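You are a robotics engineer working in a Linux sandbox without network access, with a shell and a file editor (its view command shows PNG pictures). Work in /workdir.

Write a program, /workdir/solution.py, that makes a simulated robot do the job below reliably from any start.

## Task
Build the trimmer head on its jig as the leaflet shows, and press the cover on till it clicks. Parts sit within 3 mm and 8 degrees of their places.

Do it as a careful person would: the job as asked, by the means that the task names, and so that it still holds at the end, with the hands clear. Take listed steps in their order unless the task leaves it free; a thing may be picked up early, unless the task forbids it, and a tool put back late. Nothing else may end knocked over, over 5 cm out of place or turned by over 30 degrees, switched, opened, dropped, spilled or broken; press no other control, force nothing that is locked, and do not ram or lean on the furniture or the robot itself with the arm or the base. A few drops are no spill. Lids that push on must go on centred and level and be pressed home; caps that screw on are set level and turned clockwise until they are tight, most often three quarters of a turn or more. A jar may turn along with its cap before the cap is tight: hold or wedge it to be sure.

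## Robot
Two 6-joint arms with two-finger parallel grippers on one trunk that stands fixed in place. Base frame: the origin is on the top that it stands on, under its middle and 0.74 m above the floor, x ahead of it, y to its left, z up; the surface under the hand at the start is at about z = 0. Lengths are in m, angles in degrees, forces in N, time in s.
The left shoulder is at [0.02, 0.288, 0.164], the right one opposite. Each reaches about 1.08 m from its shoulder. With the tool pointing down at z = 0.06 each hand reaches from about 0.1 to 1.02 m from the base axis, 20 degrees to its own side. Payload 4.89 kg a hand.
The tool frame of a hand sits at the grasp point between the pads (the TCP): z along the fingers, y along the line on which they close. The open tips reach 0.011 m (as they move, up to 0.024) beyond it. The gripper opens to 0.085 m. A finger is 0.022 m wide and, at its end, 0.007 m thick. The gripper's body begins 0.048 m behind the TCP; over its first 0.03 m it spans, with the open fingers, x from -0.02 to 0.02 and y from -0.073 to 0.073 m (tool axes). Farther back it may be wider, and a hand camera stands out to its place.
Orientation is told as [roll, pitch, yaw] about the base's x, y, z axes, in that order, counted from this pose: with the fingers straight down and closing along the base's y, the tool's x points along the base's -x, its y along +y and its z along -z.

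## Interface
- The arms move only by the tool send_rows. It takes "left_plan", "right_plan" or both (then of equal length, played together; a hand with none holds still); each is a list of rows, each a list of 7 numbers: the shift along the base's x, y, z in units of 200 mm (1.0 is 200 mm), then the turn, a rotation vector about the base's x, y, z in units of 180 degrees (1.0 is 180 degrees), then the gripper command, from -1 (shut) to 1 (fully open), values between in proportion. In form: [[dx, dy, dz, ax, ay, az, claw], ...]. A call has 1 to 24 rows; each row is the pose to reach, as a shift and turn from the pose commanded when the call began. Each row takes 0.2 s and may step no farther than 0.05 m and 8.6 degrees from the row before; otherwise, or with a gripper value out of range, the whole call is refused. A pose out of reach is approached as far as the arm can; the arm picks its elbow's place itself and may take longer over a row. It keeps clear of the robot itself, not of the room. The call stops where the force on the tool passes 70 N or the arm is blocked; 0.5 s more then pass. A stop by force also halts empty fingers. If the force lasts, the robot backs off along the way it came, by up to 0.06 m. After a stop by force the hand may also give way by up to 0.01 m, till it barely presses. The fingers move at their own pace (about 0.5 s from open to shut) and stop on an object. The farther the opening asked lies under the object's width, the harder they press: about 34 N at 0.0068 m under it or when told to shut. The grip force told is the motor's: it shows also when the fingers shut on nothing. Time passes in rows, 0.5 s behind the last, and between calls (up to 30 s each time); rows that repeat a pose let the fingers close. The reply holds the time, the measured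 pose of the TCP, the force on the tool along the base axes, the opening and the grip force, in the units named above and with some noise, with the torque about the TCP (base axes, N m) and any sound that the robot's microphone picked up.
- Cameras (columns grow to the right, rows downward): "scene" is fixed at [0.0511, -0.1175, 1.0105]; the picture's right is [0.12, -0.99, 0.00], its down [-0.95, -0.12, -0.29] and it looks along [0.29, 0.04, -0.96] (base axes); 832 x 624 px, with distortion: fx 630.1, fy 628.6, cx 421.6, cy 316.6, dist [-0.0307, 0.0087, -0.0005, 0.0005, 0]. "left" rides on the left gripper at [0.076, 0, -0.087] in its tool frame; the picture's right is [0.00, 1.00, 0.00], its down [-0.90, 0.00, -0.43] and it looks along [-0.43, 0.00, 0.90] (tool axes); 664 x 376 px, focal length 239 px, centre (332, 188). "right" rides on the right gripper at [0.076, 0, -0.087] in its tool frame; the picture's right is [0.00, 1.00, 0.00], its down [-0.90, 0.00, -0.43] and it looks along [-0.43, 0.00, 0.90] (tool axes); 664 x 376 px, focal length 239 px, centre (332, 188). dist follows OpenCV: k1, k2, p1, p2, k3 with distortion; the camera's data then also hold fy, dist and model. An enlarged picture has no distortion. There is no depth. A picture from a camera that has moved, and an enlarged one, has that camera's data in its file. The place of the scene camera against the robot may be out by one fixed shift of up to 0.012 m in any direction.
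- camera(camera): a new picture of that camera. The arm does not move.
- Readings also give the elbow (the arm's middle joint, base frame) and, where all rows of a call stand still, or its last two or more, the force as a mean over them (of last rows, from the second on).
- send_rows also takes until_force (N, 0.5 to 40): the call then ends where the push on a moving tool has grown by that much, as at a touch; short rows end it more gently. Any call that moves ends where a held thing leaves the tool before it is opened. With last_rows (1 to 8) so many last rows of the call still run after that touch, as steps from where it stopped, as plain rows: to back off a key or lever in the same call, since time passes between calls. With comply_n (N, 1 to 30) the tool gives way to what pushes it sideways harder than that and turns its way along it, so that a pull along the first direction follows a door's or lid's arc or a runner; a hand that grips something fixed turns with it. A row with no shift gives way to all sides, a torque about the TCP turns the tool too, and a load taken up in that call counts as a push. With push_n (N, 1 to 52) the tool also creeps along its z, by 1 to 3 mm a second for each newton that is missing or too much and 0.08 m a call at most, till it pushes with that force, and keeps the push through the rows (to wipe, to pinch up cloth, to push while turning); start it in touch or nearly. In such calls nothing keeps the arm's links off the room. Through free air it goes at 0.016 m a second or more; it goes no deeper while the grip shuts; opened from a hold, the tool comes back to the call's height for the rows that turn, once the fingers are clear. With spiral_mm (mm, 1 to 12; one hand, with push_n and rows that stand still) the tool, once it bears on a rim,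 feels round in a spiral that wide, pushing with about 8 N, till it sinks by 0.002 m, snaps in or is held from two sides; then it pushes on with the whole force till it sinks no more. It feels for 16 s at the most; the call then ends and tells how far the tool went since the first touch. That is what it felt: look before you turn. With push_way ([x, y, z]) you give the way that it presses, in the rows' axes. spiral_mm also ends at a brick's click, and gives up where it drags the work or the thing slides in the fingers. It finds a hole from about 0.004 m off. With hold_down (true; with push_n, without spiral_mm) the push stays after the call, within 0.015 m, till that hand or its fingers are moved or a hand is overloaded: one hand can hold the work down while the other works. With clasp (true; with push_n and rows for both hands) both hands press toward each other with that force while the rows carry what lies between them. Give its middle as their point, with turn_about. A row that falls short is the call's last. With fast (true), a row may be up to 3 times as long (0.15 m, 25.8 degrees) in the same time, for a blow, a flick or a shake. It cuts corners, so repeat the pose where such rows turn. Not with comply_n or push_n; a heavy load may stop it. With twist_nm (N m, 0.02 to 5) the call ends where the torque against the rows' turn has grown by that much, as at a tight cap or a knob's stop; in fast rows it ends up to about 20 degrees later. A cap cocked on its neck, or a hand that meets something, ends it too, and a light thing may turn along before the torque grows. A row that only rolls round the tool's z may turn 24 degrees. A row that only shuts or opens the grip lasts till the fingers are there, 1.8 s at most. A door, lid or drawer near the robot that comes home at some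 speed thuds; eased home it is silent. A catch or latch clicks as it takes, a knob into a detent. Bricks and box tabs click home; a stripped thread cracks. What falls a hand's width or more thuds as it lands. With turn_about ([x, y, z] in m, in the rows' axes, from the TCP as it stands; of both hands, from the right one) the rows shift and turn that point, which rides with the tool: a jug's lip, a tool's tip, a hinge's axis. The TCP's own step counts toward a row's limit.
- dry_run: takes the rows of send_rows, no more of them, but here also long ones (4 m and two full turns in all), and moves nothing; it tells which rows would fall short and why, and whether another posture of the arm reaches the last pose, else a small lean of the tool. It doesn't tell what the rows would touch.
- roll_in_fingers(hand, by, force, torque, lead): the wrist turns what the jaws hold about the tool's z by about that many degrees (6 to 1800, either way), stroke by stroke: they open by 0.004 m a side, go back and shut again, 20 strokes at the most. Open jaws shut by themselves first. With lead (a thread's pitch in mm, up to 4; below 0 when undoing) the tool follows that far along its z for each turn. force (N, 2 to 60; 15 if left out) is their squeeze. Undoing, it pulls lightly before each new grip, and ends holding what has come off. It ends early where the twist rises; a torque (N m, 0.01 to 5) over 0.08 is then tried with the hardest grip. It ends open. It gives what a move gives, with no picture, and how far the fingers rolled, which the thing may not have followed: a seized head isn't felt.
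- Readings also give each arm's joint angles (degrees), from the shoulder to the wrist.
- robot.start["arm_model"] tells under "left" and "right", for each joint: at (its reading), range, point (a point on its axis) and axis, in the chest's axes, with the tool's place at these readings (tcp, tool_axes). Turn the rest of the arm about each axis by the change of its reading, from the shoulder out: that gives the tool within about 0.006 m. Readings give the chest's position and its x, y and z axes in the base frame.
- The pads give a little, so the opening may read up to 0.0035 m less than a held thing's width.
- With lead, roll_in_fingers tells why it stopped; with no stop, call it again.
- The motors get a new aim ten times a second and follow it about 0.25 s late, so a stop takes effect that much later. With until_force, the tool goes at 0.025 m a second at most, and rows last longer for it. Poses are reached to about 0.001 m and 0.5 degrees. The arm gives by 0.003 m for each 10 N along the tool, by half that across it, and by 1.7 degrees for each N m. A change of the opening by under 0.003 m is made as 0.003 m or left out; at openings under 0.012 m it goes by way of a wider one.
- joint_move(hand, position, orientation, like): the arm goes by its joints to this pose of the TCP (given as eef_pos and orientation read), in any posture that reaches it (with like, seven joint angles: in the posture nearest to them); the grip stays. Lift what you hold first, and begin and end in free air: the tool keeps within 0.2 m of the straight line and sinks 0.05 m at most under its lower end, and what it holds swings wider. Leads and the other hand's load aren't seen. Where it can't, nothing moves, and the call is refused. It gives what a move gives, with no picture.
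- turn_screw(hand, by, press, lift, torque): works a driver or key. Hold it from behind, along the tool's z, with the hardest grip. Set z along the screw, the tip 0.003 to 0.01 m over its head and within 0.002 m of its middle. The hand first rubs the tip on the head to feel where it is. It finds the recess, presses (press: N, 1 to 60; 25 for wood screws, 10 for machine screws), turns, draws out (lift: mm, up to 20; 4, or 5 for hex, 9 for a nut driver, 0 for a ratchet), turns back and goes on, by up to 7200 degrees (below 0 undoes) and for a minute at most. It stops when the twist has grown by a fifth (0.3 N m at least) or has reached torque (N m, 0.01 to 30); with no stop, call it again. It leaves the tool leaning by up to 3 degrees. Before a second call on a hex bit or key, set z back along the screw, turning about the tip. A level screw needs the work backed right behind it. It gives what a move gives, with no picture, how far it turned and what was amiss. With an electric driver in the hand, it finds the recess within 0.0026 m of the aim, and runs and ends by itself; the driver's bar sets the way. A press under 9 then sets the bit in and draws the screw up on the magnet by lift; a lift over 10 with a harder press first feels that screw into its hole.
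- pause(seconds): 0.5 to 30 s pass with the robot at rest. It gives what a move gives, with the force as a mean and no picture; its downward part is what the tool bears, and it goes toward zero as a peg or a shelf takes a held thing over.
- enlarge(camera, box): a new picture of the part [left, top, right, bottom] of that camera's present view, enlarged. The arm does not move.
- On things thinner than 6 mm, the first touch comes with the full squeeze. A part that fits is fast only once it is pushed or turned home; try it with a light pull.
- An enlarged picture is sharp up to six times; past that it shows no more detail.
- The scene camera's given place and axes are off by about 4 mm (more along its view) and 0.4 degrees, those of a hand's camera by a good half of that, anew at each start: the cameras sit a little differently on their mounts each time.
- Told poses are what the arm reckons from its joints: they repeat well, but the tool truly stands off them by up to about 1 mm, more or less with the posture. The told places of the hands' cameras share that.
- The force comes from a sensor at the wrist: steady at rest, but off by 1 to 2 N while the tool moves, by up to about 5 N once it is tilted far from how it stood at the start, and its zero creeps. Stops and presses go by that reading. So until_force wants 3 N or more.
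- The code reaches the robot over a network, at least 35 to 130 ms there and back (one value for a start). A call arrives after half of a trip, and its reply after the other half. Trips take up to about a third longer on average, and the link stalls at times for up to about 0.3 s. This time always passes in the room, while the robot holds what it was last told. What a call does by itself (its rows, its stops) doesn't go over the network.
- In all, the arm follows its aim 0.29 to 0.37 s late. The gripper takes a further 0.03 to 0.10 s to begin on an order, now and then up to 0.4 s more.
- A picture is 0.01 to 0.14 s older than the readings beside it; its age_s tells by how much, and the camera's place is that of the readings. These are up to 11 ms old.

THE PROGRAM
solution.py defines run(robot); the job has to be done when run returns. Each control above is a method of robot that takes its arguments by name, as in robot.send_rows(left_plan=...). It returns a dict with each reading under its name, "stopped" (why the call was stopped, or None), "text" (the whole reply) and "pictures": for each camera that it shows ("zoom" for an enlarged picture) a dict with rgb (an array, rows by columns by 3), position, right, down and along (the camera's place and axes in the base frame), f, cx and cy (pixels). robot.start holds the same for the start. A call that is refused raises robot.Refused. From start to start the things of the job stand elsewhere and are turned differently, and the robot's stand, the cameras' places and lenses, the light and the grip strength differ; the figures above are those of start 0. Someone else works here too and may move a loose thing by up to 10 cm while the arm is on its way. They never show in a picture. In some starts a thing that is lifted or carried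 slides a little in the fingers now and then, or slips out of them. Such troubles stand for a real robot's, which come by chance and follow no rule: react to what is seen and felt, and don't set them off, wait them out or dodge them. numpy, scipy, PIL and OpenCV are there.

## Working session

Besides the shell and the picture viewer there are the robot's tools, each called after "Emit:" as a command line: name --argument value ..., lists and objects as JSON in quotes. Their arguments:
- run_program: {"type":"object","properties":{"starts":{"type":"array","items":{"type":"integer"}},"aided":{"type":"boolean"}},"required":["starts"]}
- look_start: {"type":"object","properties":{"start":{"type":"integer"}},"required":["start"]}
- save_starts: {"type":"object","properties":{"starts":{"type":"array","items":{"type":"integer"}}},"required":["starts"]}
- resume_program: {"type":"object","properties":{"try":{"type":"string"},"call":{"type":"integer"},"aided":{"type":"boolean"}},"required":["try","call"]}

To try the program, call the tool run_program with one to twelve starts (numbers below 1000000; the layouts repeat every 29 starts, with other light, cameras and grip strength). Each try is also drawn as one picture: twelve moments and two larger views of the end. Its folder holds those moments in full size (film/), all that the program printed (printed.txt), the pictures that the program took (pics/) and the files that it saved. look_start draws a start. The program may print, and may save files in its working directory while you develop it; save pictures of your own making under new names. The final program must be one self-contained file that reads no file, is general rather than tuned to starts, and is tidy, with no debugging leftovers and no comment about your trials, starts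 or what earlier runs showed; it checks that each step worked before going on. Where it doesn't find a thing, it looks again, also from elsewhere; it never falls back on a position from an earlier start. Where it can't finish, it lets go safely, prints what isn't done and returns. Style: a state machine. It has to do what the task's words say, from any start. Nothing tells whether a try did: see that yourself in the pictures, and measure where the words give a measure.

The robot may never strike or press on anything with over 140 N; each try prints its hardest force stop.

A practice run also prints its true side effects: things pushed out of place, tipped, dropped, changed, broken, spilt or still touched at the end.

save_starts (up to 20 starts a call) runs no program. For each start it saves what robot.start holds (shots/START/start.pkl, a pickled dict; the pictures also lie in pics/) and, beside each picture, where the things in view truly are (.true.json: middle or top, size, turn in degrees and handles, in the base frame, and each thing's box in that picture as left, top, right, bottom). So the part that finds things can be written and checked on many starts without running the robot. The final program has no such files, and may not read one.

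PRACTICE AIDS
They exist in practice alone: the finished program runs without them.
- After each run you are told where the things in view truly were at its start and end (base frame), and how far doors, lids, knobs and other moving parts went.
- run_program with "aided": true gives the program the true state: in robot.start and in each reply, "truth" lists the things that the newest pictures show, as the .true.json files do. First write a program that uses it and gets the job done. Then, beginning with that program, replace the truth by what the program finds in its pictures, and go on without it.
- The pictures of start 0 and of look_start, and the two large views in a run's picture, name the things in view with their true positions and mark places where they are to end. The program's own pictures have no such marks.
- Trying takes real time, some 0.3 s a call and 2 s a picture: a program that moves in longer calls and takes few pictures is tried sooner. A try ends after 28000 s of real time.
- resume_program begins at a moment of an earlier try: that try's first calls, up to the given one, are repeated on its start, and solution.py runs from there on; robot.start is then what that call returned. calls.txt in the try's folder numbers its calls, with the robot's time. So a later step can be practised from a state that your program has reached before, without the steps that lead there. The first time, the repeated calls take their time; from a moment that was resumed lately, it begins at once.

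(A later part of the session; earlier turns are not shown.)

```bash
cd /workdir && cat src/30_vision.py src/40_bench.py
```

```text
# ---------------------------------------------------------------- vision

@dataclass
class View:
    """A picture and its pinhole camera; blockers are (shape, pose) pairs that may hide edges."""
    rgb: np.ndarray
    camera: np.ndarray
    focal: float
    centre: np.ndarray
    blockers: list
    in_sight: float = 0     # this share of a thing's edges has to be unhidden for a full score

    @property
    def eye(self):
        return self.camera[:3, 3]

    def local(self, points):
        return (points - self.eye) @ self.camera[:3, :3]

    def project(self, points):
        local = self.local(points)
        return local[..., :2] / np.maximum(local[..., 2:], 1) * self.focal + self.centre

    def ray(self, pixels):
        return (pixels - self.centre) / self.focal @ self.camera[:3, :2].T + self.camera[:3, 2]

    def ground(self, pixels, z):
        """The points at height z that these pixels show."""
        ray = self.ray(pixels)
        return self.eye + ray * (z - self.eye[2]) / ray[..., 2:]

    def shows(self, pixels, margin=2):
        return np.all((pixels > margin) & (pixels < np.array(self.rgb.shape[1::-1]) - 1 - margin), axis=-1)

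    def around(self, point, radius, detail):
        """The picture about a point, at no more than so many pixels per mm."""
        scale = self.focal / self.local(point)[2]
        size = np.array(self.rgb.shape[1::-1])
        low = np.clip(self.project(point) - radius * scale - 12, 0, size - 24).astype(int)
        high = np.clip(self.project(point) + radius * scale + 12, low + 24, size).astype(int)
        factor = min(1.0, detail / scale)
        rgb = cv2.resize(self.rgb[low[1]:high[1], low[0]:high[0]], None, fx=factor, fy=factor,
                         interpolation=cv2.INTER_AREA)
        return replace(self, rgb=rgb, focal=self.focal * factor, centre=(self.centre - low + 0.5) * factor - 0.5)

    @cached_property
    def tensor(self):
        """The colour gradient's energy and its doubled direction, in units of the grain."""
        tone = cv2.GaussianBlur(np.sqrt(self.rgb.astype(np.float32) + 8), (0, 0), 0.8)
        across, down = cv2.Scharr(tone, -1, 1, 0) / 32, cv2.Scharr(tone, -1, 0, 1) / 32
        xx, yy, xy = (across * across).sum(2), (down * down).sum(2), (across * down).sum(2)
        grain = 6 * np.percentile(xx + yy, 35) + 0.004
        return np.dstack([xx + yy, xx - yy, 2 * xy]) / np.float32(grain)

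    @cached_property
    def directions(self):
        """The doubled direction of the gradient, of length near 1 on clear edges."""
        energy = self.tensor[..., 0]
        level = 1 + np.maximum(energy, 1.3 * cv2.GaussianBlur(energy, (0, 0), 1.5))
        return cv2.GaussianBlur(self.tensor[..., 1:] / level[..., None], (0, 0), 0.7)


@dataclass
class Fit:
    pose: np.ndarray
    score: float        # the share of the shape's edges that the picture bears out


def outline(view, shape, pose):
    """The points on the shape's edges that the camera sees, and their normals in the picture."""
    edges = moved(shape.edges, pose)
    points, tangents, radius = edges[:, :3], edges[:, 3:6], edges[:, 6:]
    sight = view.eye - points
    sight -= tangents * np.sum(sight * tangents, axis=1, keepdims=True)
    sine = np.clip(radius / norm(sight, axis=1, keepdims=True), -0.9, 0.9)
    points = points + radius * (np.sqrt(1 - sine ** 2) * unit(np.cross(tangents, sight)) + sine * unit(sight))
    pixels = view.project(points)
    along = view.project(points + 0.1 * tangents) - pixels
    keep = view.shows(pixels) & (norm(along, axis=1) > 0.025 * view.focal / view.local(points)[:, 2])
    for blocker, where in [(shape, pose), *view.blockers]:
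        steps = np.geomspace(0.8, 2 * shape.reach, 50) if where is pose else np.geomspace(1, 130, 70)
        start = apply(inv(where), points[keep])
        rays = unit(apply(inv(where), view.eye) - start)
        keep[keep] = ~blocker.inside(start[:, None] + steps[:, None] * rays[:, None]).any(axis=1)
    return points[keep], unit(along[keep]) @ [[0, 1], [-1, 0]]


def doubled(normals):
    return np.c_[normals[:, 0] ** 2 - normals[:, 1] ** 2, 2 * normals[:, 0] * normals[:, 1]]


def nearest_edges(view, pixels, normals, span):
    """For each pixel: the distance along its normal to the likeliest edge, and that edge's quality."""
    steps = np.arange(-span - 1, span + 1.01, 0.5)
    grid = (pixels[:, None] + steps[:, None] * normals[:, None]).astype(np.float32)
    tensor = cv2.remap(view.tensor, grid[..., 0], grid[..., 1], cv2.INTER_CUBIC, borderMode=cv2.BORDER_REPLICATE)
    facing = np.einsum('nsk,nk->ns', tensor[..., 1:], doubled(normals))
    strength = np.sqrt(np.maximum(tensor[..., 0] + facing, 0))
    left, middle, right = strength[:, :-2], strength[:, 1:-1], strength[:, 2:]
    quality = np.clip(facing / (np.abs(tensor[..., 0]) + 1), 0, 1)[:, 1:-1] ** 2 * (middle >= np.maximum(left, right))
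    offset = steps[1:-1] + 0.25 * (left - right) / np.minimum(left - 2 * middle + right, -1e-6)
    merit = quality * np.log(3 + middle) * np.exp(-(steps[1:-1] / span) ** 2)
    best = np.arange(len(pixels)), merit.argmax(axis=1)
    return np.clip(offset[best], -span - 1, span + 1), quality[best]


def support(view, shape, pose):
    """The share of the shape's visible edges that the picture shows just there."""
    points, normals = outline(view, shape, pose)
    if len(points) < 15:
        return 0.0
    offset, quality = nearest_edges(view, view.project(points), normals, 1.5)
    wanted = view.in_sight and view.in_sight * len(outline(replace(view, blockers=[]), shape, pose)[0])
    return float(np.sum(quality * np.exp(-(offset / 1.1) ** 2)) / max(len(points), wanted))


def refine(view, shape, pose, prior, freedom, axes, spans=(4, 3, 2, 1.5, 1.5)):
    """Draws the shape onto the picture's edges. Freedom says how far, along and about
    the given axes, it is likely to be from the prior pose."""
    stiffness = np.kron(np.eye(2), axes[:3, :3].T) / np.array(freedom, float)[:, None]
    for span in spans:
        points, normals = outline(view, shape, pose)
        if len(points) < 15:
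            break
        offset, quality = nearest_edges(view, view.project(points), normals, span)
        local, middle = view.local(points), shape.middle_at(pose)
        slope = np.c_[normals, -np.sum(normals * local[:, :2], axis=1) / local[:, 2]] * view.focal / local[:, 2:]
        slope = slope @ view.camera[:3, :3].T
        slope = np.c_[slope, np.radians(np.cross(points - middle, slope))]
        drift = np.r_[middle - shape.middle_at(prior), rotation_between(prior, pose)]
        step = np.zeros(6)
        for _ in range(4):
            weight = quality / (1 + ((offset - slope @ step) / (0.4 * span)) ** 2)
            step = np.linalg.solve(slope.T @ (weight[:, None] * slope) + stiffness.T @ stiffness + 1e-3 * np.eye(6),
                                   slope.T @ (weight * offset) - stiffness.T @ stiffness @ drift)
        pose = shift(*step[:3]) @ about(middle, turn(*step[3:])) @ pose
    return Fit(pose, support(view, shape, pose))


def slide(view, shape, pose, span, level):
    """Slides the shape over the picture to where it matches best; it keeps its height
    if level is set, else its distance from the camera."""
    points, normals = outline(view, shape, pose)
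    if len(points) < 15:
        return Fit(pose, -1.0)
    middle = shape.middle_at(pose)
    depth = view.local(middle)[2]
    far = int(span * view.focal / depth) + 1
    field = np.pad(view.directions, ((far, far), (far, far), (0, 0)))
    total = np.zeros((2 * far + 1, 2 * far + 1), np.float32)
    for (u, v), wanted in zip(np.rint(view.project(points)).astype(int), doubled(normals).astype(np.float32)):
        total += cv2.transform(field[v:v + 2 * far + 1, u:u + 2 * far + 1], wanted[None])
    _, best, _, spot = cv2.minMaxLoc(total)
    pixel = view.project(middle) + spot - far
    goal = view.ground(pixel, middle[2]) if level else view.eye + view.ray(pixel) * depth
    return Fit(shift(*goal - middle) @ pose, best / (len(points) + 10))


def locate(view, shape, guesses, span, freedom, axes=LEVEL, level=True):
    """The best fit of the shape within about span mm of one of the guessed poses."""
    middle = np.mean([shape.middle_at(guess) for guess in guesses], axis=0)
    if view.local(middle)[2] < 30 or not view.shows(view.project(middle), -20):
        return Fit(guesses[0], 0.0)
    fine = view.around(middle, shape.reach + span + 10, shape.detail)
    coarse = view.around(middle, shape.reach + span + 10, min(shape.detail, 50 / shape.reach))

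    def best_of(pairs, span, count):
        rough = sorted([(slide(coarse, shape, pose, span, level), prior) for pose, prior in pairs],
                       key=lambda pair: -pair[0].score)
        fits = []
        for fit, prior in rough[:count]:
            pose = refine(coarse, shape, fit.pose, prior, freedom, axes, (3, 2, 1.5)).pose
            fits.append((refine(fine, shape, pose, prior, freedom, axes), prior))
        return max(fits, key=lambda pair: pair[0].score)

    best, prior = best_of(zip(guesses, guesses), span, max(6, len(guesses) // 10))
    nudges = [turn(*8 * sign * axes[:3, axis]) for axis in (0, 1) if freedom[3 + axis] >= 5 for sign in (1, -1)]
    for _ in range(3 if nudges else 0):
        rival, _ = best_of([(about(shape.middle_at(best.pose), nudge) @ best.pose, prior) for nudge in nudges], 5, 2)
        if rival.score < best.score + 0.02:
            break
        best = rival
    return best


# ---------------------------------------------------------------- parts and bench

@dataclass(frozen=True, eq=False)
class Kind:
    """What is known about a kind of part."""
    shape: Shape
    colour: Optional[tuple]     # log red/green, blue/green and brightness; None for bare metal
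    sure: float                 # the score from which a fit is believed
    rests: list                 # (height of its middle, orientation) for each way that it may lie
    freedom: tuple              # how far it may be from such a rest
    round: bool = True
    width: float = 0            # across the place where it is held
    depths: tuple = ()          # heights of the fingertips over its bottom, the best first
    tilts: tuple = ()           # how far it may lean after a fall
    girth: tuple = ()           # width and height at which it is held from the side, and how deep

    @property
    def small(self):
        """The small parts are of bare metal and the same either way up."""
        return self.colour is None

    @cached_property
    def tumbles(self):
        """Like the rests, for the ways that it may lie after a fall."""
        rolls = (0, 90) if self.small else (0,) if self.round else range(0, 180, 20)
        spins = range(0, 360, 30 if len(rolls) > 2 else 15)
        points = self.shape.edges[:, :3] - self.shape.middle
        turns = [turn(z=spin) @ turn(x=tilt) @ turn(z=roll) for spin, tilt, roll in product(spins, self.tilts, rolls)]
        return [(-apply(orientation, points)[:, 2].min(), orientation) for orientation in turns]


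def spun(height, orientation, step, until=180):
    return [(height, turn(z=spin) @ orientation) for spin in range(0, until, step)]


FIXED, FLAT, TILTED = (30, 30, 0.5, 0.3, 0.3, 30), (30, 30, 0.5, 2, 2, 30), (30, 30, 6, 12, 12, 30)
EYELET_RESTS = spun(11, LEVEL, 10) + spun(10, turn(x=90), 10) + spun(5.4, turn(y=90), 10)
SPRING_RESTS = spun(10, LEVEL, 60, 360) + [rest for roll in (0, 120, 240)
                                           for rest in spun(10.4, turn(y=90) @ turn(z=roll), 15)]
JIG = Kind(jig_shape(), (-0.25, 0.24, -0.26), 0.45, spun(18.5, turn(z=-90), 10), FIXED, round=False)
HOUSING = Kind(housing_shape(), (0.04, -0.05, -1.0), 0.45, spun(20, LEVEL, 10), TILTED, round=False,
               width=14, depths=(15,), tilts=(25,))
EYELET = Kind(eyelet_shape(), None, 0.45, EYELET_RESTS, FLAT, round=False,
              width=10, depths=(6, 11.5), tilts=(22, 45, 68))
SPRING = Kind(spring_shape(), None, 0.35, SPRING_RESTS, FLAT, width=21, depths=(6, 11.5), tilts=(22, 45, 68))
SPOOL = Kind(spool_shape(), (0.02, -0.11, 0.4), 0.48, [(18, LEVEL)], TILTED,
             width=32, depths=(25,), tilts=(25, 45, 70, 90, 140, 170), girth=(74, 12, 12))
KNOB = Kind(knob_shape(), (0.67, -0.83, 0.0), 0.45, [(15, LEVEL)], TILTED,
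            width=42, depths=(7, 12), tilts=(25, 50, 80, 107, 170), girth=(42, 17, 4))
COVER = Kind(cover_shape(), (0.38, 0.2, -0.33), 0.42, [(13, LEVEL)], TILTED, width=57, depths=(13.5,), tilts=(25, 45))
PAPER = (0.02, -0.09, 0.3)
BOARD_TOP = 10


@dataclass(eq=False)
class Part:
    name: str
    kind: Kind
    base: Optional["Part"] = None           # the part that it goes on
    offset: Optional[np.ndarray] = None     # its seat, in the frame of that part
    pose: Optional[np.ndarray] = None       # where it is; None while that is not known
    last_seen: Optional[np.ndarray] = None
    fallen: bool = False
    seated: bool = False

    @property
    def shape(self):
        return self.kind.shape

    @property
    def middle(self):
        return self.shape.middle_at(self.pose)

    @property
    def points(self):
        return apply(self.pose, self.shape.edges[:, :3])

    @property
    def seat(self):
        return self.base.pose @ self.offset

    @property
    def frame(self):
        """Its pose about its middle, without the spin of a round part."""
        return placed(swing(UP, self.pose[:3, 2]) if self.kind.round else self.pose, self.middle)

    @property
    def on_seat(self):
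        off = inv(self.seat) @ self.pose
        twist = 0 if self.kind.round else np.degrees(np.arcsin(abs(off[1, 0])))
        return norm(self.shape.middle_at(off) - self.shape.middle) < 2.5 and max(lean(off), twist) < 6

    def extent(self, direction):
        """The width of a small part along this direction."""
        return round(np.ptp(self.points @ direction) + 2 * self.shape.edges[:, 6].max())

    def lose(self):
        self.last_seen, self.pose = self.middle, None


@dataclass
class Prism:
    """An upright obstacle: aside tells how far points are from its outline."""
    aside: Callable
    top: float

    def gaps(self, points):
        return np.maximum(self.aside(points), points[..., 2] - self.top)


def plane(top):
    return Prism(lambda points: np.full(points.shape[:-1], -1e3), top)


def block(pose, half_x, half_y, top):
    return Prism(lambda points: np.max(np.abs(apply(inv(pose), points)[..., :2]) - [half_x, half_y], axis=-1), top)


def column(centre, radius, top):
    return Prism(lambda points: norm(points[..., :2] - centre[:2], axis=-1) - radius, top)


def housing_wall(pose):
    def aside(points):
        x, _, _, r = folded(apply(inv(pose), points))
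        gap = np.maximum(r - 50, np.minimum(46.9 - r, 42.2 - x))
        return np.where(gap < -1, -10, gap)     # thin as it is, there is no getting through it
    return Prism(aside, pose[2, 3] + 36)


def leaning_sheet(foot, slope):
    """The leaflet, which leans back from the line x = foot + slope * y."""
    return Prism(lambda points: 0.89 * (foot + points @ [-1, slope, 0.51]), 265)


class Bench:
    """The kit, the places of its parts and the room that is left for the hands."""

    def __init__(self):
        self.jig = Part("jig", JIG, seated=True)
        housing = Part("housing", HOUSING, self.jig, shift(z=28) @ turn(z=90))
        spool = Part("spool", SPOOL, housing, shift(z=11))
        self.parts = [housing,
                      Part("first eyelet", EYELET, housing, shift(43.55, 0, 13.5)),
                      Part("second eyelet", EYELET, housing, shift(-43.55, 0, 13.5)),
                      Part("spring", SPRING, housing, shift(z=4)),
                      spool,
                      Part("knob", KNOB, spool, shift(z=23.5)),
                      Part("cover", COVER, housing, shift(z=27))]
        self.leaflet = leaning_sheet(540, 0)

    def others(self, part):
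        return [other for other in [self.jig, *self.parts] if other is not part and other.pose is not None]

    def blockers(self, part, point):
        """The things that may hide some of a part at this point."""
        return [(other.shape, other.pose) for other in self.others(part)
                if norm(other.middle - point) < other.shape.reach + part.shape.reach + 50]

    def has_room(self, part, point):
        """Whether the part could have its middle at this point, which is not its twin's nor in the leaflet."""
        twins = [other for other in self.others(part) if other.kind is part.kind]
        return self.leaflet.aside(point) > 3 and all(norm((point - twin.middle)[:2]) > 9.5 for twin in twins)

    def supports(self, part):
        """The table, the kit board, the jig and the other parts."""
        found = [plane(0)]
        for other in self.others(part):
            pose, z = other.pose, other.pose[2, 3]
            if other.kind is JIG:
                found += [block(pose, 120, 325, z), column(apply(pose, [-75, -115, 0]), 6, z + 7),
                          block(pose, 65, 65, z + 16), column(other.middle, 40, z + 28),
                          *(column(apply(pose, [x, 0, 0]), 4, z + 37) for x in (-26, 26))]
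            elif other.kind is HOUSING and other.seated:
                found += [column(other.middle, 50, z + 4), housing_wall(pose), column(other.middle, 7, z + 40)]
            elif other.kind is EYELET and other.seated:
                found.append(block(pose, 5.4, 10, z + 23))
            else:
                points = other.points
                radius = norm(points[:, :2] - other.middle[:2], axis=1).max()
                found.append(column(other.middle, radius + 1, points[:, 2].max() + 1))
        return found

    def obstacles(self, part):
        return self.supports(part) + [self.leaflet]

    def floors(self, part, point, radius):
        """The heights on which the part could rest within the radius of this point."""
        spots = point + radius * np.array(list(product(np.linspace(-1, 1, 9), np.linspace(-1, 1, 9), [0])))
        tops = np.max([np.where(prism.aside(spots) < 0, prism.top, 0) for prism in self.supports(part)], axis=0)
        heights, counts = np.unique(tops.round(1), return_counts=True)
        return heights[counts >= 4]

    def find(self, view, part, point, span, rests, freedom):
        """The best fit of the part within the span of a point, lying in one of these ways on what is there."""
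        shape, fits = part.shape, [(0.0, Fit(LEVEL, 0.0))]
        for floor in [BOARD_TOP] if part.kind is JIG else self.floors(part, point, span):
            guesses = [placed(orientation, view.ground(view.project(point), floor + height)) @ shift(*-shape.middle)
                       for height, orientation in rests]
            fit = locate(view, shape, guesses, span, freedom)
            middle = shape.middle_at(fit.pose)
            if self.has_room(part, middle):
                afloat_or_sunk = part.kind.small and floor != self.floors(part, middle, 5).max()
                fits.append((fit.score - 0.1 * afloat_or_sunk, fit))
        return max(fits, key=lambda pair: pair[0])[1]


def least_gap(obstacles, points):
    return min(prism.gaps(points).min() for prism in obstacles)


def crowding(obstacles, points):
    """A cost that grows as the points come near the obstacles, and steeply where they would touch."""
    gaps = np.array([prism.gaps(points).min() for prism in obstacles])
    return np.sum(np.clip(1 - gaps / 8, 0, 1) ** 2 * 2 + np.maximum(1 - gaps, 0) * 10)


def clear_of(obstacles, pose, points, margin):
    """The pose, lifted until the points that ride with it keep this margin."""
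    for _ in range(200):
        missing = margin - least_gap(obstacles, apply(pose, points))
        if missing < 0.01:
            break
        pose = shift(z=min(missing + 0.05, 3)) @ pose
    return pose


class Overview:
    """A wide picture from high above, which suggests spots that are worth a closer look."""

    def __init__(self, view):
        rgb = view.rgb.astype(np.float32)
        self.scale = view.focal / view.eye[2]
        self.places = view.ground(np.dstack(np.indices(rgb.shape[:2])[::-1]), 20)
        self.grey = np.sqrt(cv2.GaussianBlur(rgb.mean(axis=2), (0, 0), self.scale) + 8)
        tone = cv2.GaussianBlur(rgb, (0, 0), 1.5 * self.scale) + 12
        bright = np.log(tone.mean(axis=2))
        self.colour = np.dstack([np.log(tone[..., 0] / tone[..., 1]), np.log(tone[..., 2] / tone[..., 1]),
                                 np.maximum(bright - np.median(bright), -1)])
        self.squarely = np.cos(np.arctan(norm(self.places[..., :2] - view.eye[:2], axis=2) / view.eye[2]))

    def likeness(self, colour, spread=(0.14, 0.14, 0.28)):
        return np.exp(-0.5 * np.sum(((self.colour - colour) / spread) ** 2, axis=2)).astype(np.float32)

    def spots(self, part, bench, count):
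        """(merit, point) for the likeliest places: patches of its colour, or glints for bare metal."""
        radius = part.shape.radius * self.scale
        if part.kind.small:
            corners = np.sqrt(np.maximum(cv2.cornerMinEigenVal(self.grey, int(radius) * 2 + 1), 0))
            merit = cv2.GaussianBlur(corners * self.likeness((0, -0.02, 0), (0.1, 0.1, 9)), (0, 0), 0.7 * radius)
            on_board = apply(inv(bench.jig.pose), self.places)
            merit[(np.abs(on_board[..., 0] - 108) < 18) & (np.abs(on_board[..., 1]) < 65)] *= 0.2     # its label
        else:
            like = self.likeness(part.kind.colour)
            merit = cv2.GaussianBlur(like, (0, 0), 0.7 * radius) - cv2.GaussianBlur(like, (0, 0), 1.4 * radius)
        merit *= self.squarely * (np.abs(self.places[..., 1]) < 530) * (self.places[..., 0] > 60)
        merit[bench.leaflet.aside(self.places) < 15] *= 0.1
        for other in bench.others(part):
            merit[norm(self.places[..., :2] - other.middle[:2], axis=2) < other.shape.reach + 5] *= 0.1
        found = []
        for _ in range(count):
            best = np.unravel_index(merit.argmax(), merit.shape)
            found.append((merit[best], self.places[best]))
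            merit[norm(self.places - self.places[best], axis=2) < part.shape.radius + 12] = 0
        return found

    def paper_edge(self, jig):
        """Points along the near edge of the white paper behind the kit board."""
        places = self.places * [1, 1, 0]
        paper = (self.likeness(PAPER) > 0.4) & (apply(inv(jig.pose), places)[..., 0] > 122)
        paper = cv2.erode(paper.astype(np.uint8), np.ones((3, 3))).astype(bool) & (np.abs(places[..., 1]) < 400)
        columns = np.flatnonzero(paper.any(axis=0))
        columns = columns if len(columns) > 130 * self.scale else columns[:0]
        return places[paper.argmax(axis=0)[columns], columns]
```

```bash
cd /workdir && cat src/50_arm.py src/60_grips.py
```

```text
# ---------------------------------------------------------------- arm

OPEN, SHUT = 85.0, 0.0
TOUCH = 6
PAD_BULGE = 1.6     # by this much the two pads hide the sides of what they hold
ARM_ROOM = 260      # nearer than this to the axis of its foot, the wrist may meet its own arm
WRIST = (0, 0, -240)


class Setback(Exception):
    """A step has not worked."""


@dataclass
class Load:
    part: Part
    taken: np.ndarray   # its pose in the tool frame when the fingers shut
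    pose: np.ndarray    # the same, as last seen
    width: float
    fits: bool          # whether it is held so that it can go on its seat
    upright: bool       # whether it is to be set down upright, or else on its side
    misses: int = 0     # how often it has missed its seat
    clicked: bool = False


def camera_pose(picture):
    axes = np.column_stack([picture["right"], picture["down"], picture["along"]])
    return placed(turn(*Rotation.from_matrix(axes).as_rotvec(degrees=True)), 1000 * np.array(picture["position"]))


class Arm:
    """One arm with its gripper and its camera."""

    def __init__(self, robot, side):
        self.robot, self.side = robot, side
        self.sign = 1 if side == "left" else -1
        self.load = None
        self.opening = OPEN
        self.read(robot.start)
        self.aim = self.pose                # the pose last commanded
        self.lens = robot.camera(camera=side)["pictures"][side]
        self.mount = inv(self.pose) @ camera_pose(self.lens)
        self.calibration = 0.55             # the score that a new calibration has to beat
        foot = robot.start["arm_model"][side]["point"][0]
        self.foot = 1000 * (robot.start["chest position"] + np.dot(foot, robot.start["chest axes"]))

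    def read(self, reply):
        roll, pitch, yaw = reply[f"{self.side}_orientation"]
        position = 1000 * np.array(reply[f"{self.side}_eef_pos"])
        self.pose = placed(turn(z=yaw) @ turn(y=pitch) @ turn(x=roll) @ DOWN, position)
        self.width = 1000 * reply[f"{self.side}_width"]
        self.force = np.array(reply[f"{self.side}_contact_force"])

    def plan(self, poses):
        claw = float(np.clip(2 * self.opening / OPEN - 1, -1, 1))
        rows = [np.r_[(pose - self.aim)[:3, 3] / 200, rotation_between(self.aim, pose) / 180, claw] for pose in poses]
        return {f"{self.side}_plan": [row.tolist() for row in rows]}

    def send(self, poses, **options):
        reply = self.robot.send_rows(**self.plan(poses), **options)
        self.read(reply)
        self.aim = self.pose if reply["stopped"] else poses[-1]
        if load := self.load:
            load.part.pose = self.pose @ load.pose
            load.clicked |= "snap" in reply["text"] or "click" in reply["text"]
            if "left the tool" in str(reply["stopped"]) or self.width < load.width - min(6, 0.4 * load.width):
                self.load = None
                load.part.fallen = True
                load.part.lose()
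                self.set_fingers(load.width + 10)
                raise Setback(f"the {load.part.name} slipped out of the fingers")
        return reply

    def follow(self, poses, **options):
        """Plays the poses; tells whether nothing stopped the arm."""
        return not any(self.send(poses[at:at + 22], **options)["stopped"] for at in range(0, len(poses), 22))

    def move(self, goal, settle=0):
        """Moves straight through free air."""
        for _ in range(2):
            if not self.follow(way(self.aim, goal, 30 if self.load else 45) + [goal] * settle):
                raise Setback(f"the {self.side} arm was stopped")
            if close(self.pose, goal, 2, 1.5):
                self.aim = between(goal, self.pose, 0.3)
                return
            self.aim = self.pose
        raise Setback(f"the {self.side} arm fell short")

    def feel(self, goal):
        """Moves slowly and stops at a touch; tells whether it got there untouched."""
        return self.follow(way(self.aim, goal, 4), until_force=TOUCH)

    def set_fingers(self, opening):
        if opening != self.opening:
            self.opening = opening
            self.send([self.aim] * 2)

    def reaches(self, poses):
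        return "fall short" not in self.robot.dry_run(**self.plan(poses))["text"]

    def roomy(self, point):
        """The nearest point that is far enough from the arm's foot."""
        outward = (point - self.foot) * [1, 1, 0]
        return point + unit(outward) * max(0, ARM_ROOM - norm(outward))

    def cramp(self, point):
        return norm(self.roomy(point) - point)

    def awkwardness(self, tool):
        """A cost for turning the hand away from its rest, and for cramping the wrist."""
        return (yaw(tool) / 90) ** 2 + (self.cramp(apply(tool, WRIST)) / 15) ** 2

    def hull(self):
        """Points on the gripper and on what it holds, in the tool frame."""
        points = gripper_points(np.clip(self.width, SHUT, OPEN))
        return np.vstack([points, apply(self.load.pose, self.load.part.shape.edges[:, :3])]) if self.load else points

    def picture(self, box, blockers=()):
        picture = self.robot.enlarge(camera=self.side, box=[int(edge) for edge in box])["pictures"]["zoom"]
        centre = np.array([picture["cx"], picture["cy"]]) - 0.5
        fingers = finger_shape(self.width - PAD_BULGE)
        return View(picture["rgb"], self.pose @ self.mount, picture["f"], centre, [(fingers, self.pose), *blockers])

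    def look(self, point, radius, blockers=()):
        """An enlarged picture of what lies within the radius of this point."""
        local = apply(inv(self.pose @ self.mount), point)
        size, scale = np.array(self.lens["rgb"].shape[1::-1]), self.lens["f"] / max(local[2], 30)
        half = np.clip(radius * scale, size[1] / 12, size[1] / 2)
        middle = np.clip(local[:2] * scale + [self.lens["cx"], self.lens["cy"]], half, size - half)
        return self.picture([*middle - half, *middle + half], blockers)

    def look_wide(self):
        """The part of the picture that the fingers leave free."""
        height, width = self.lens["rgb"].shape[:2]
        return self.picture([0.205 * width, 0, 0.795 * width, 0.59 * height])

    def calibrate(self):
        """Opens the hand and finds where the camera truly sits from where it sees the fingers."""
        self.set_fingers(OPEN)
        if self.calibration > 0.85:
            return
        view = replace(self.look(apply(self.pose, [0, 0, -8]), 38), blockers=[])
        guesses = [self.pose @ shift(z=z) for z in (-5, -2.5, 0, 2.5, 5)]
        fit = locate(view, finger_shape(self.width), guesses, 9, (3, 3, 3, 0.25, 0.25, 0.25), self.pose, level=False)
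        if fit.score > self.calibration:
            self.calibration, self.mount = fit.score, inv(fit.pose) @ view.camera


# ---------------------------------------------------------------- grips

SLANTS = (0, 15, -15, 30, -30)      # of the tool, about the line on which the fingers close
PAD_HALF_WIDTH = 11
TOPPLED = 50                        # a part that leans more than this has to be stood up first


class Purpose(Enum):
    FIT = auto()
    MOVE = auto()
    STAND_UP = auto()


@dataclass
class Grip:
    tool: np.ndarray
    width: float
    purpose: Purpose
    cost: float
    opening: float = OPEN


def grip_with_tips_at(tips, width, purpose, cost):
    return Grip(tips @ shift(z=-fingertip(width)), width, purpose, cost)


def upright_grips(part):
    """Grips along the part's axis to fit it, or from a little aslant to move it."""
    kind, frame = part.kind, part.frame
    if lean(frame) < 2.5:
        frame = placed(swing(frame[:3, 2], UP) @ frame, part.middle)
    spins = range(0, 360, 15) if kind.round else (90, 270)
    for spin, (rank, depth), slant in product(spins, enumerate(kind.depths), SLANTS):
        tips = frame @ turn(z=spin) @ shift(z=depth + abs(slant) / 10 - part.shape.height / 2) @ turn(y=slant) @ DOWN
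        cost = rank + 20 * max(0, abs(tips[2, 1]) - 0.25) + (6 + abs(slant) / 30 if slant else 0)
        yield grip_with_tips_at(tips, kind.width, Purpose.MOVE if slant else Purpose.FIT, cost)


def turning_grips(part):
    """Grips from aslant across a toppled part, which stand it up, or lay it on its side if it is upside down."""
    axis, upside_down = part.pose[:3, 2], lean(part.pose) > 135
    across = unit(np.cross(UP, axis))
    if not part.kind.round:
        across = part.pose[:3, np.argmax(np.abs(across @ part.pose[:3, :2]))]
    width, height, depth = part.kind.girth or (part.extent(across), part.shape.height / 2, 1.5)
    spins = range(0, 360, 30) if lean(part.pose) > 165 else (90, -90)
    for spin, slant in product(spins, (55, -35)):
        orientation = turn(z=heading(across) + spin) @ turn(y=slant) @ DOWN
        tips = placed(orientation, apply(part.pose, height * UP)) @ shift(z=depth)
        tips = raised(tips, part.points[:, 2].min() + 1.5 + PAD_HALF_WIDTH * np.sin(np.radians(abs(slant))))
        if upside_down or part.kind.small or tips[:3, 2] @ axis < -0.45:
            yield grip_with_tips_at(tips, width, Purpose.MOVE if upside_down else Purpose.STAND_UP, 0.5 * (slant < 0))


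def clearing_grips(part):
    """Grips any way round that fetch a small part from a tight spot; it may turn as the fingers shut."""
    for spin, slant, aside in product(range(0, 360, 15), SLANTS, (0, 6, -6)):
        tips = placed(turn(z=spin) @ turn(y=slant) @ DOWN, part.middle - 3 * UP) @ shift(x=aside)
        width = part.extent(tips[:3, 1])
        yield grip_with_tips_at(tips, width, Purpose.MOVE, 5 + width / 5 + abs(aside) / 4 + abs(slant) / 30)


def grips(arm, part, obstacles):
    """The ways to take the part, each with the opening that suits it, the best first."""
    found = list(upright_grips(part) if lean(part.pose) < TOPPLED else turning_grips(part))
    found += clearing_grips(part) if part.kind.small else []
    for grip in found:
        options = []
        for tightness, spare in enumerate((20, 13, 8)):
            opening = min(OPEN, grip.width + spare)
            swept = apply(grip.tool, swept_points(grip.width, opening))
            options.append((crowding(obstacles, swept) + 0.6 * tightness, opening))
        cost, grip.opening = min(options)
        grip.cost += cost + arm.awkwardness(grip.tool)
    return sorted(found, key=lambda grip: grip.cost)


def parking_poses(arm, bench):
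    """Tool poses that set the held part down on a free, flat spot, the best first."""
    part, held = arm.load.part, arm.load.pose
    obstacles, gripper = bench.obstacles(part), gripper_points(min(OPEN, arm.width + 12))
    if arm.load.upright:
        axis = min((held[:3, 2], -held[:3, 2]), key=lambda direction: direction[2])
        orientation = swing(DOWN[:3, :3] @ axis, UP) @ DOWN
    else:
        axis = DOWN[:3, :3] @ held[:3, 2]
        orientation = swing(axis, unit(axis * [1, 1, 0])) @ DOWN
    found = []
    for x, y in product(range(200, 440, 30), range(-30, 360, 30)):
        spot = np.array([x, arm.sign * y, 0])
        rim = spot + ring(part.shape.reach + 22, 0, 6)[:, :3]
        floors = bench.floors(part, spot, part.shape.reach + 22)
        flat = len(floors) == 1 and floors[0] < 12
        if not flat or arm.cramp(spot) or least_gap(obstacles, rim + (floors[0] + 3) * UP) < 2:
            continue
        for spin in (0, 40, -40, 80, -80):
            tool = turn(z=spin) @ orientation
            lowest = apply(tool @ held, part.shape.edges[:, :3])[:, 2].min()
            tool = shift(*(spot - part.shape.middle_at(tool @ held)) * [1, 1, 0] + (floors[0] - lowest) * UP) @ tool
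            cost = crowding(obstacles, apply(tool, gripper)) + arm.awkwardness(tool) + norm(spot - part.middle) / 150
            lengthwise = abs((tool @ held)[0, 2])       # a part that lies along x is hard to stand up
            found.append((cost + 3 * lengthwise, tool))
    return [tool for _, tool in sorted(found, key=lambda pair: pair[0])]
```

```bash
cd /workdir && cat src/70_builder.py; cat tools/dbg.py tools/drop.py
```

```text
# ---------------------------------------------------------------- state machine

VIEWPOINTS = [(335, 190, 520), (230, 260, 430), (440, 230, 480), (330, 400, 450)]   # of the left camera
PARKING = (380, 400, 330)                                                           # of the left TCP
TRAVEL_FLOOR = 50       # no loose part stands taller
MOST_SETBACKS = 10      # for one part
MOST_PRESS = 60


class State(Enum):
    RISE = auto()
    SEARCH = auto()
    INSPECT = auto()
    GRASP = auto()
    SET_DOWN = auto()
    INSERT = auto()
    PRESS = auto()
    RELEASE = auto()
    CHECK = auto()
    RECOVER = auto()
    FINISH = auto()
    END = auto()


class Builder:
    """Each state is a method that returns the next state, or raises a Setback."""

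    def __init__(self, robot):
        self.robot = robot
        self.arms = [Arm(robot, "left"), Arm(robot, "right")]
        self.bench = Bench()
        self.setbacks = dict.fromkeys([*self.bench.parts, None], 0)
        self.blocked = []       # tool poses to which the fingers did not get down
        self.clicked = False

    @property
    def part(self):
        """The part whose turn it is."""
        return next((part for part in self.bench.parts if not part.seated), None)

    def run(self):
        state = State.RISE
        while state is not State.END:
            if self.setbacks[self.part] >= MOST_SETBACKS:
                state = State.FINISH
            try:
                state = getattr(self, state.name.lower())()
            except (Setback, self.robot.Refused) as setback:
                print(f"{state.name.lower()}: {setback}")
                self.setbacks[self.part] += 1
                state = State.RECOVER

    # ------------------------------------------------------------ moving and seeing

    def obstacles(self, arm):
        return self.bench.obstacles(arm.load.part if arm.load else None)

    def hover(self, arm, pose, hull=None):
        """The pose, lifted till the hand and its load are clear of all that may be there."""
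        obstacles = self.obstacles(arm) + [plane(TRAVEL_FLOOR)]
        return clear_of(obstacles, pose, arm.hull() if hull is None else hull, 15 if arm.load else 10)

    def route(self, arm, goal):
        """Up, across at the lowest height that is clear, and down to the goal. A wide turn goes
        by way of the hand's rest, since the other way round leads past the wrist's stop."""
        corners = [arm.aim, goal]
        if abs(yaw(goal) - yaw(arm.aim)) > 170:
            corners.insert(1, placed(DOWN, between(arm.aim, goal, 0.5)[:3, 3]))
        hull, height = arm.hull(), 0
        for start, end in zip(corners, corners[1:]):
            for pose in [start, *way(start, end, 10, 5)]:
                clear = self.hover(arm, raised(pose, height), hull)
                if clear[2, 3] > pose[2, 3]:
                    height = max(height, clear[2, 3])
        return [raised(corner, height) for corner in corners] + [goal]

    def travel(self, arm, goal):
        for corner in self.route(arm, goal)[:-1]:
            if not close(corner, arm.aim, 3, 2) and not close(corner, goal, 3, 2):
                arm.move(corner)
        arm.move(goal, settle=2)

    def park(self, arm):
        goal = placed(DOWN, np.multiply(PARKING, [1, arm.sign, 1]))
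        if distance(arm.aim, goal) > 5:
            self.travel(arm, goal)

    def look_down_on(self, point):
        """Brings the empty hand to where its camera has a close view of this point."""
        arm = self.arm
        self.travel(arm, self.hover(arm, placed(DOWN, arm.roomy(point) + 85 * UP), gripper_points(OPEN)))
        arm.calibrate()

    def adopt(self, part, pose):
        """Takes a fitted pose for the part's own, in the usual one of its like turns."""
        if part.kind.small and pose[2, 2] < 0:
            pose = pose @ about(part.shape.middle, turn(x=180))
        if part.kind is JIG and pose[0, 0] < 0:
            pose = pose @ turn(z=180)
        part.pose = pose

    def identify(self, arm, part, point, span):
        """The best fit of the part within the span of a point, however it may lie."""
        bench, kind = self.bench, part.kind
        view = replace(arm.look(point, part.shape.reach + span, bench.blockers(part, point)), in_sight=0.75)
        fits = [bench.find(view, part, point, span, kind.rests, kind.freedom)]
        propped = bench.floors(part, point, span + 10).max() > BOARD_TOP + 2
        if part.fallen and (propped or not kind.small) and fits[0].score < kind.sure + 0.12:
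            askew = bench.find(view, part, point, span, kind.tumbles, TILTED)
            fits.append(Fit(askew.pose, askew.score - (0.06 if kind.small else 0.02)))
        return max(fits, key=lambda fit: fit.score)

    def track(self, part, pose, freedom, span=6):
        """Fits the part close to a pose that it is thought to have; tells whether it is there."""
        middle = part.shape.middle_at(pose)
        view = self.arm.look(middle, part.shape.reach + span, self.bench.blockers(part, middle))
        spins = range(0, 360, 60) if part.kind is SPRING else [0]
        fit = locate(view, part.shape, [pose @ turn(z=spin) for spin in spins], span, freedom)
        if fit.score >= 0.8 * part.kind.sure:
            self.adopt(part, fit.pose)
        return fit.score >= 0.8 * part.kind.sure

    def sees_seated(self, part):
        return self.track(part, part.seat, (10, 10, 1, 3, 3, 30)) and part.on_seat

    def sight_load(self):
        """Measures how the held part sits in the fingers now. The distance of a small part is hard
        to tell, so till it has missed its seat it is taken to have slid straight down, if at all."""
        arm, load = self.arm, self.arm.load
        shape = load.part.shape
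        guesses = [arm.pose @ shift(z=sag) @ load.taken for sag in np.arange(-3, 12.1, 0.5)]
        middle = shape.middle_at(guesses[len(guesses) // 3])
        view = arm.look(middle, shape.reach + 10)
        near = view.around(middle, shape.reach + 16, shape.detail)
        sunk = max(guesses, key=lambda guess: support(near, shape, guess))
        straight = refine(near, shape, sunk, sunk, (0.05, 0.3, 2, 0.3, 0.3, 1), arm.pose, (2, 1.5, 1.5))
        free = locate(view, shape, guesses[::6], 6, (1.5, 0.5, 1.5, 1.5, 6, 5), arm.pose, level=False)
        doubt = 0.17 if load.part.kind.small and not load.misses else 0
        fit = free if free.score > straight.score + doubt else straight
        if fit.score >= 0.7 * load.part.kind.sure:
            load.pose, load.part.pose = inv(arm.pose) @ fit.pose, fit.pose

    def seating_pose(self):
        """The tool pose that puts the held part on its seat, with the hand turned least."""
        part, held = self.part, self.arm.load.pose
        seat = part.seat
        seat = placed(swing(seat[:3, 2], UP) @ seat, seat[:3, 3])
        poses = [seat @ turn(z=spin) @ inv(held) for spin in range(0, 360, 3 if part.kind.round else 180)]
        return min(poses, key=lambda pose: angle(pose, DOWN))

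    def let_go(self):
        arm = self.arm
        part, arm.load = arm.load.part, None
        arm.set_fingers(arm.width + 10)
        lowest = apply(arm.aim, arm.hull())[:, 2].min()
        arm.move(shift(z=part.points[:, 2].max() + 12 - lowest) @ arm.aim)

    def scan(self, arms):
        """Finds the missing things that these cameras can see from where they are."""
        bench = self.bench
        overviews = [(arm, Overview(arm.look_wide())) for arm in arms]
        for part in sorted([bench.jig, *bench.parts], key=lambda part: (part.kind.small, part.kind is EYELET)):
            if part.pose is not None or part is not bench.jig and bench.jig.pose is None:
                continue
            count, span = 6 if part.kind.small else 3, 12 + 0.35 * part.shape.radius
            spots = [(merit, arm, point, span) for arm, overview in overviews
                     for merit, point in overview.spots(part, bench, count)]
            spots.sort(key=lambda spot: -spot[0])
            if part.last_seen is not None:
                spots += [(0, arm, point, 50) for point in (bench.jig.middle, part.last_seen * [1, 1, 0] + 20 * UP)
                          for arm in arms]
            best = Fit(LEVEL, 0.0)
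            for _, arm, point, span in spots:
                if best.score < part.kind.sure + 0.1:
                    best = max(best, self.identify(arm, part, point, span), key=lambda fit: fit.score)
            if best.score >= part.kind.sure:
                self.adopt(part, best.pose)
            if part is bench.jig and part.pose is not None:
                edge = np.vstack([overview.paper_edge(part) for _, overview in overviews])
                if len(edge):
                    slope, foot = theilslopes(edge[:, 0], edge[:, 1], method="joint")[:2]
                    bench.leaflet = leaning_sheet(foot, slope)

    def tick_off(self):
        print(f"the {self.part.name} is in place")
        self.part.seated = True
        return self.next_part()

    def next_part(self):
        if self.part is None:
            return State.FINISH
        return State.SEARCH if self.part.pose is None else State.INSPECT

    # ------------------------------------------------------------ states

    def rise(self):
        """Lifts both hands over the leaflet."""
        for arm in self.arms:
            arm.move(raised(arm.aim, 350))
        return State.SEARCH

    def search(self):
        for x, y, z in VIEWPOINTS:
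            arms = []
            for arm in sorted(self.arms, key=lambda arm: arm is not self.arm):
                orientation = turn(y=11) @ DOWN
                goal = placed(orientation, [x, arm.sign * y, z] - apply(orientation, arm.mount[:3, 3]))
                if arm.reaches([goal]):
                    self.travel(arm, goal)
                    arm.calibrate()
                    arms.append(arm)
            self.scan(arms)
            if self.part.pose is not None:
                return State.INSPECT
        self.setbacks[self.part] += 2
        raise Setback(f"the {self.part.name if self.bench.jig.pose is not None else 'jig'} is nowhere to be seen")

    def inspect(self):
        """Takes a close look at the part with the hand on its side."""
        part = self.part
        near, far = sorted(self.arms, key=lambda arm: -arm.sign * part.middle[1])
        if self.setbacks[part] % 4 == 3 and abs(part.middle[1]) < 150:
            near, far = far, near
        self.arm = near
        self.park(far)
        self.look_down_on(part.middle)
        if distance(part.pose, part.seat) < 30 and (part.kind is not COVER or self.clicked) and self.sees_seated(part):
            return self.tick_off()
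        fit = self.identify(near, part, part.middle, 16)
        if fit.score < part.kind.sure:
            part.lose()
            raise Setback(f"the {part.name} is not where it was")
        self.adopt(part, fit.pose)
        return State.GRASP

    def grasp(self):
        part, arm = self.part, self.arm
        options = [grip for grip in grips(arm, part, self.bench.obstacles(part))
                   if not any(close(grip.tool, tool, 3, 10) for tool in self.blocked)]
        grip = next((grip for grip in options[:80] if arm.reaches(self.route(arm, grip.tool))), None)
        if grip is None:
            raise Setback(f"the {part.name} is out of reach")
        start = part.middle
        lowest = apply(grip.tool, gripper_points(grip.width))[:, 2].min()
        arm.set_fingers(grip.opening)
        self.travel(arm, self.hover(arm, shift(z=part.points[:, 2].max() + 12 - lowest) @ grip.tool))
        if not self.track(part, part.pose, part.kind.freedom) or norm(part.middle - start) > 5:
            raise Setback(f"the {part.name} has been moved")
        tool = placed(grip.tool, grip.tool[:3, 3] + part.middle - start)
        start = part.middle
        arm.move(raised(tool, arm.aim[2, 3]))
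        if not arm.feel(tool) and distance(arm.pose, tool) > 2.5:
            self.blocked.append(tool)
            raise Setback(f"the fingers met something on their way down to the {part.name}")
        if not self.track(part, part.pose, part.kind.freedom) or norm(part.middle - start) > 3:
            raise Setback(f"the {part.name} is not between the fingers")
        held = inv(arm.pose) @ part.pose
        arm.set_fingers(SHUT)
        if not (7 if grip.purpose is Purpose.MOVE else grip.width - 3) < arm.width < grip.width + 3:
            arm.set_fingers(grip.opening)
            raise Setback(f"the fingers shut to {arm.width:.0f} mm on the {part.name}")
        held = shift(y=-part.shape.middle_at(held)[1]) @ held
        arm.load = Load(part, held, held, arm.width, fits=grip.purpose is Purpose.FIT,
                        upright=grip.purpose is Purpose.STAND_UP or lean(part.pose) < TOPPLED)
        return State.INSERT if arm.load.fits else State.SET_DOWN

    def set_down(self):
        """Puts the held part on a free spot, to be taken anew from there."""
        arm = self.arm
        options = parking_poses(arm, self.bench)
        goal = next((goal for goal in options[:30] if arm.reaches(self.route(arm, goal))), None)
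        if goal is None:
            raise Setback("there is no free spot in reach")
        self.travel(arm, shift(z=15) @ goal)
        arm.feel(shift(z=-4) @ goal)
        self.let_go()
        self.setbacks[self.part] += 1
        return State.INSPECT

    def insert(self):
        """Lowers the part onto its seat and tells from the height of the touch whether it went in."""
        part, arm = self.part, self.arm
        self.travel(arm, self.hover(arm, self.seating_pose()))
        self.sight_load()
        self.track(part.base, part.base.pose, (1, 1, 0.3, 0.3, 0.3, 1), 3)
        goal = self.seating_pose()
        arm.move(raised(goal, arm.aim[2, 3]))
        touched = not arm.feel(shift(z=-6) @ goal)
        short = part.pose[2, 3] - part.seat[2, 3]
        if not touched or short > (4 if part.kind in (SPRING, COVER) else 2.5):
            arm.load.misses += 1
            raise Setback(f"the {part.name} stopped {short:.1f} mm from its seat")
        return State.PRESS if part.kind is COVER else State.RELEASE

    def press(self):
        """Pushes the cover down, a little harder each time, till it clicks."""
        arm, load = self.arm, self.arm.load
        start, rest = arm.aim, arm.force[2]
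        while not load.clicked and arm.force[2] - rest < MOST_PRESS and distance(arm.aim, start) < 35:
            if not arm.follow(way(arm.aim, shift(z=-2) @ arm.aim, 1.5)):
                break
        self.clicked = load.clicked
        arm.follow(way(arm.aim, placed(start, [*start[:2, 3], arm.pose[2, 3]]), 4))
        if not load.clicked:
            load.misses += 1
            raise Setback("the cover did not click")
        return State.RELEASE

    def release(self):
        self.let_go()
        return State.CHECK

    def check(self):
        """Makes sure from above that the part sits where it should."""
        part = self.part
        self.look_down_on(part.middle)
        if not self.sees_seated(part):
            raise Setback(f"the {part.name} is not on its seat")
        return self.tick_off()

    def recover(self):
        """Backs off upward and takes the step up again."""
        arm, load = self.arm, self.arm.load
        if load and load.clicked and load.part.kind is COVER:
            return State.RELEASE
        arm.move(self.hover(arm, arm.aim))
        if load:
            return State.INSERT if load.fits and load.misses < 2 else State.SET_DOWN
        return self.next_part()

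    def finish(self):
        """Lets go of anything held, clears the hands away and says what is not done."""
        steps = [self.set_down] if self.arm.load else []
        for step in steps + [lambda arm=arm: self.park(arm) for arm in self.arms]:
            try:
                step()
            except (Setback, self.robot.Refused) as setback:
                print(f"finish: {setback}")
        missing = [part.name for part in self.bench.parts if not part.seated]
        print(f"not done: {', '.join(missing)}" if missing else "the head is built and its cover has clicked")
        return State.END


def run(robot):
    Builder(robot).run()


# ---- dev wrapper (never part of the final file)
import pickle as _pk, time as _tm, builtins as _bi, traceback as _tb
_LOG=open('log.txt','w'); _FITS=[]; _CLK=[0]; _TRUTH=[None]
np.set_printoptions(precision=1,suppress=True,linewidth=250)
def _log(*a): _bi.print(f'{_CLK[0]:6.1f}',*a,file=_LOG,flush=True)
def print(*a):
    _log('##',*a)
    if 'in place' not in a[0]: _bi.print(f'{_CLK[0]:.0f}',*a)
def _ps(T): return f"{T[:3,3]} rv{rotation_between(LEVEL,T)}"
def _ts(T): return f"{T[:3,3]} rv{rotation_between(DOWN,T)}"
_NAMES={id(k.shape):n for n,k in dict(jig=JIG,housing=HOUSING,eyelet=EYELET,spring=SPRING,spool=SPOOL,knob=KNOB,cover=COVER).items()}
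_locate=locate
def locate(view,shape,guesses,span,freedom,axes=LEVEL,level=True):
    f=_locate(view,shape,guesses,span,freedom,axes,level); n=_NAMES.get(id(shape),'fingers'); who=sys._getframe(1).f_code.co_name
    _log(f'   fit#{len(_FITS)} {who} {n} {f.score:.2f} mid{shape.middle_at(f.pose)} lean {lean(f.pose):.1f} yaw {heading(f.pose[:3,0]):.1f} d{shape.middle_at(f.pose)-shape.middle_at(guesses[0])}')
    _FITS.append(dict(t=_CLK[0],who=who,name=n,img=cv2.imencode('.png',view.rgb)[1],camera=view.camera,focal=view.focal,centre=view.centre,
        blockers=[(_NAMES.get(id(s),round(2*float(np.abs(s.edges[:,1]).min()),2)),p) for s,p in view.blockers],guesses=np.array(guesses),span=span,freedom=freedom,axes=axes,level=level,pose=f.pose,score=f.score,width=2*float(np.abs(shape.edges[:,1]).min())))
    return f
import sys
_send=Arm.send
def _send2(self,poses,**o):
    rb=self.robot; orig=rb.send_rows; box={}
    class P:
        def __getattr__(s,k): return getattr(rb,k)
        def send_rows(s,**k): r=box['r']=orig(**k); _CLK[0]=r['clock']; return r
    self.robot=P()
    try: return _send(self,poses,**o)
    finally:
        self.robot=rb; r=box.get('r')
        if r: _log(f"   {self.side[0]} n{len(poses)} {o or ''} at {_ts(self.pose)} err{self.pose[:3,3]-poses[-1][:3,3]} w {self.width:.1f} F{self.force}",r['stopped'] or '',[x for x in r['text'].split('\n') if x and not x.startswith(('left','right','chest','clock','stopped','truth'))] or '')
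Arm.send=_send2
_reach=Arm.reaches
def _reach2(self,poses):
    ok=_reach(self,poses)
    if not ok: _log('   unreachable',_ts(poses[-1]),self.robot.dry_run(**self.plan(poses))['text'][:200])
    return ok
Arm.reaches=_reach2
for _s in State:
    if _s is State.END: continue
    def _w(f,n):
        def g(self):
            if _CLK[0]>900 and n!='FINISH': _bi.print('DEV CAP'); return State.FINISH
            _log(n,self.part.name if self.part else '',self.arm.side,f'cpu {_tm.process_time():.0f}'); return f(self)
        return g
    setattr(Builder,_s.name.lower(),_w(getattr(Builder,_s.name.lower()),_s.name))
_sl=Builder.sight_load
def _sl2(self):
    _sl(self); l=self.arm.load; S=l.part.shape
    _log('   load',l.part.name,'taken',S.middle_at(l.taken),'slid',S.middle_at(l.pose)-S.middle_at(l.taken),'turned',rotation_between(l.taken,l.pose))
Builder.sight_load=_sl2
_grips=grips
def grips(a,p,o):
    g=_grips(a,p,o); _log('   grips',[(round(float(x.cost),1),x.purpose.name,x.opening,_ts(x.tool)) for x in g[:2]]); return g
_run=run
def run(robot):
    try: _run(robot)
    except Exception: _log(_tb.format_exc()); raise
    finally: _pk.dump(_FITS,open('fits.pkl','wb'))


# ---- dev only: lets parts fall on purpose, to exercise the recovery
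_travel=Builder.travel; _DROP={}
def _travel2(self,arm,goal):
    if not _DROP:
        rng=np.random.default_rng(int(self.robot.start['pictures']['scene']['rgb'].sum())%100000)
        _DROP.update({p.name:(rng.uniform(*DROP_RANGE) if any(k in p.name for k in DROP_PARTS) else None) for p in self.bench.parts})
    if arm.load and sys._getframe(1).f_code.co_name=='insert' and _DROP[arm.load.part.name]:
        load=arm.load; f=_DROP[load.part.name]; _DROP[load.part.name]=None
        up,*_,over,_=self.route(arm,goal)
        if not close(up,arm.aim,3,2): arm.move(up)
        poses=way(arm.aim,over,30); k=max(1,int(round(f*len(poses)))); poses=poses[:k+1][:22]
        plan=arm.plan(poses); rows=plan[arm.side+'_plan']
        for r in rows[k-1:]: r[6]=min(1,2*(load.width+12)/OPEN-1)
        arm.opening=min(OPEN,load.width+12); arm.load=None
        arm.read(self.robot.send_rows(**plan)); arm.aim=arm.pose; load.part.pose=arm.pose@load.pose; load.part.fallen=True; load.part.lose()
        raise Setback(f'DROP {load.part.name} {f:.2f}')
    return _travel(self,arm,goal)
Builder.travel=_travel2
```

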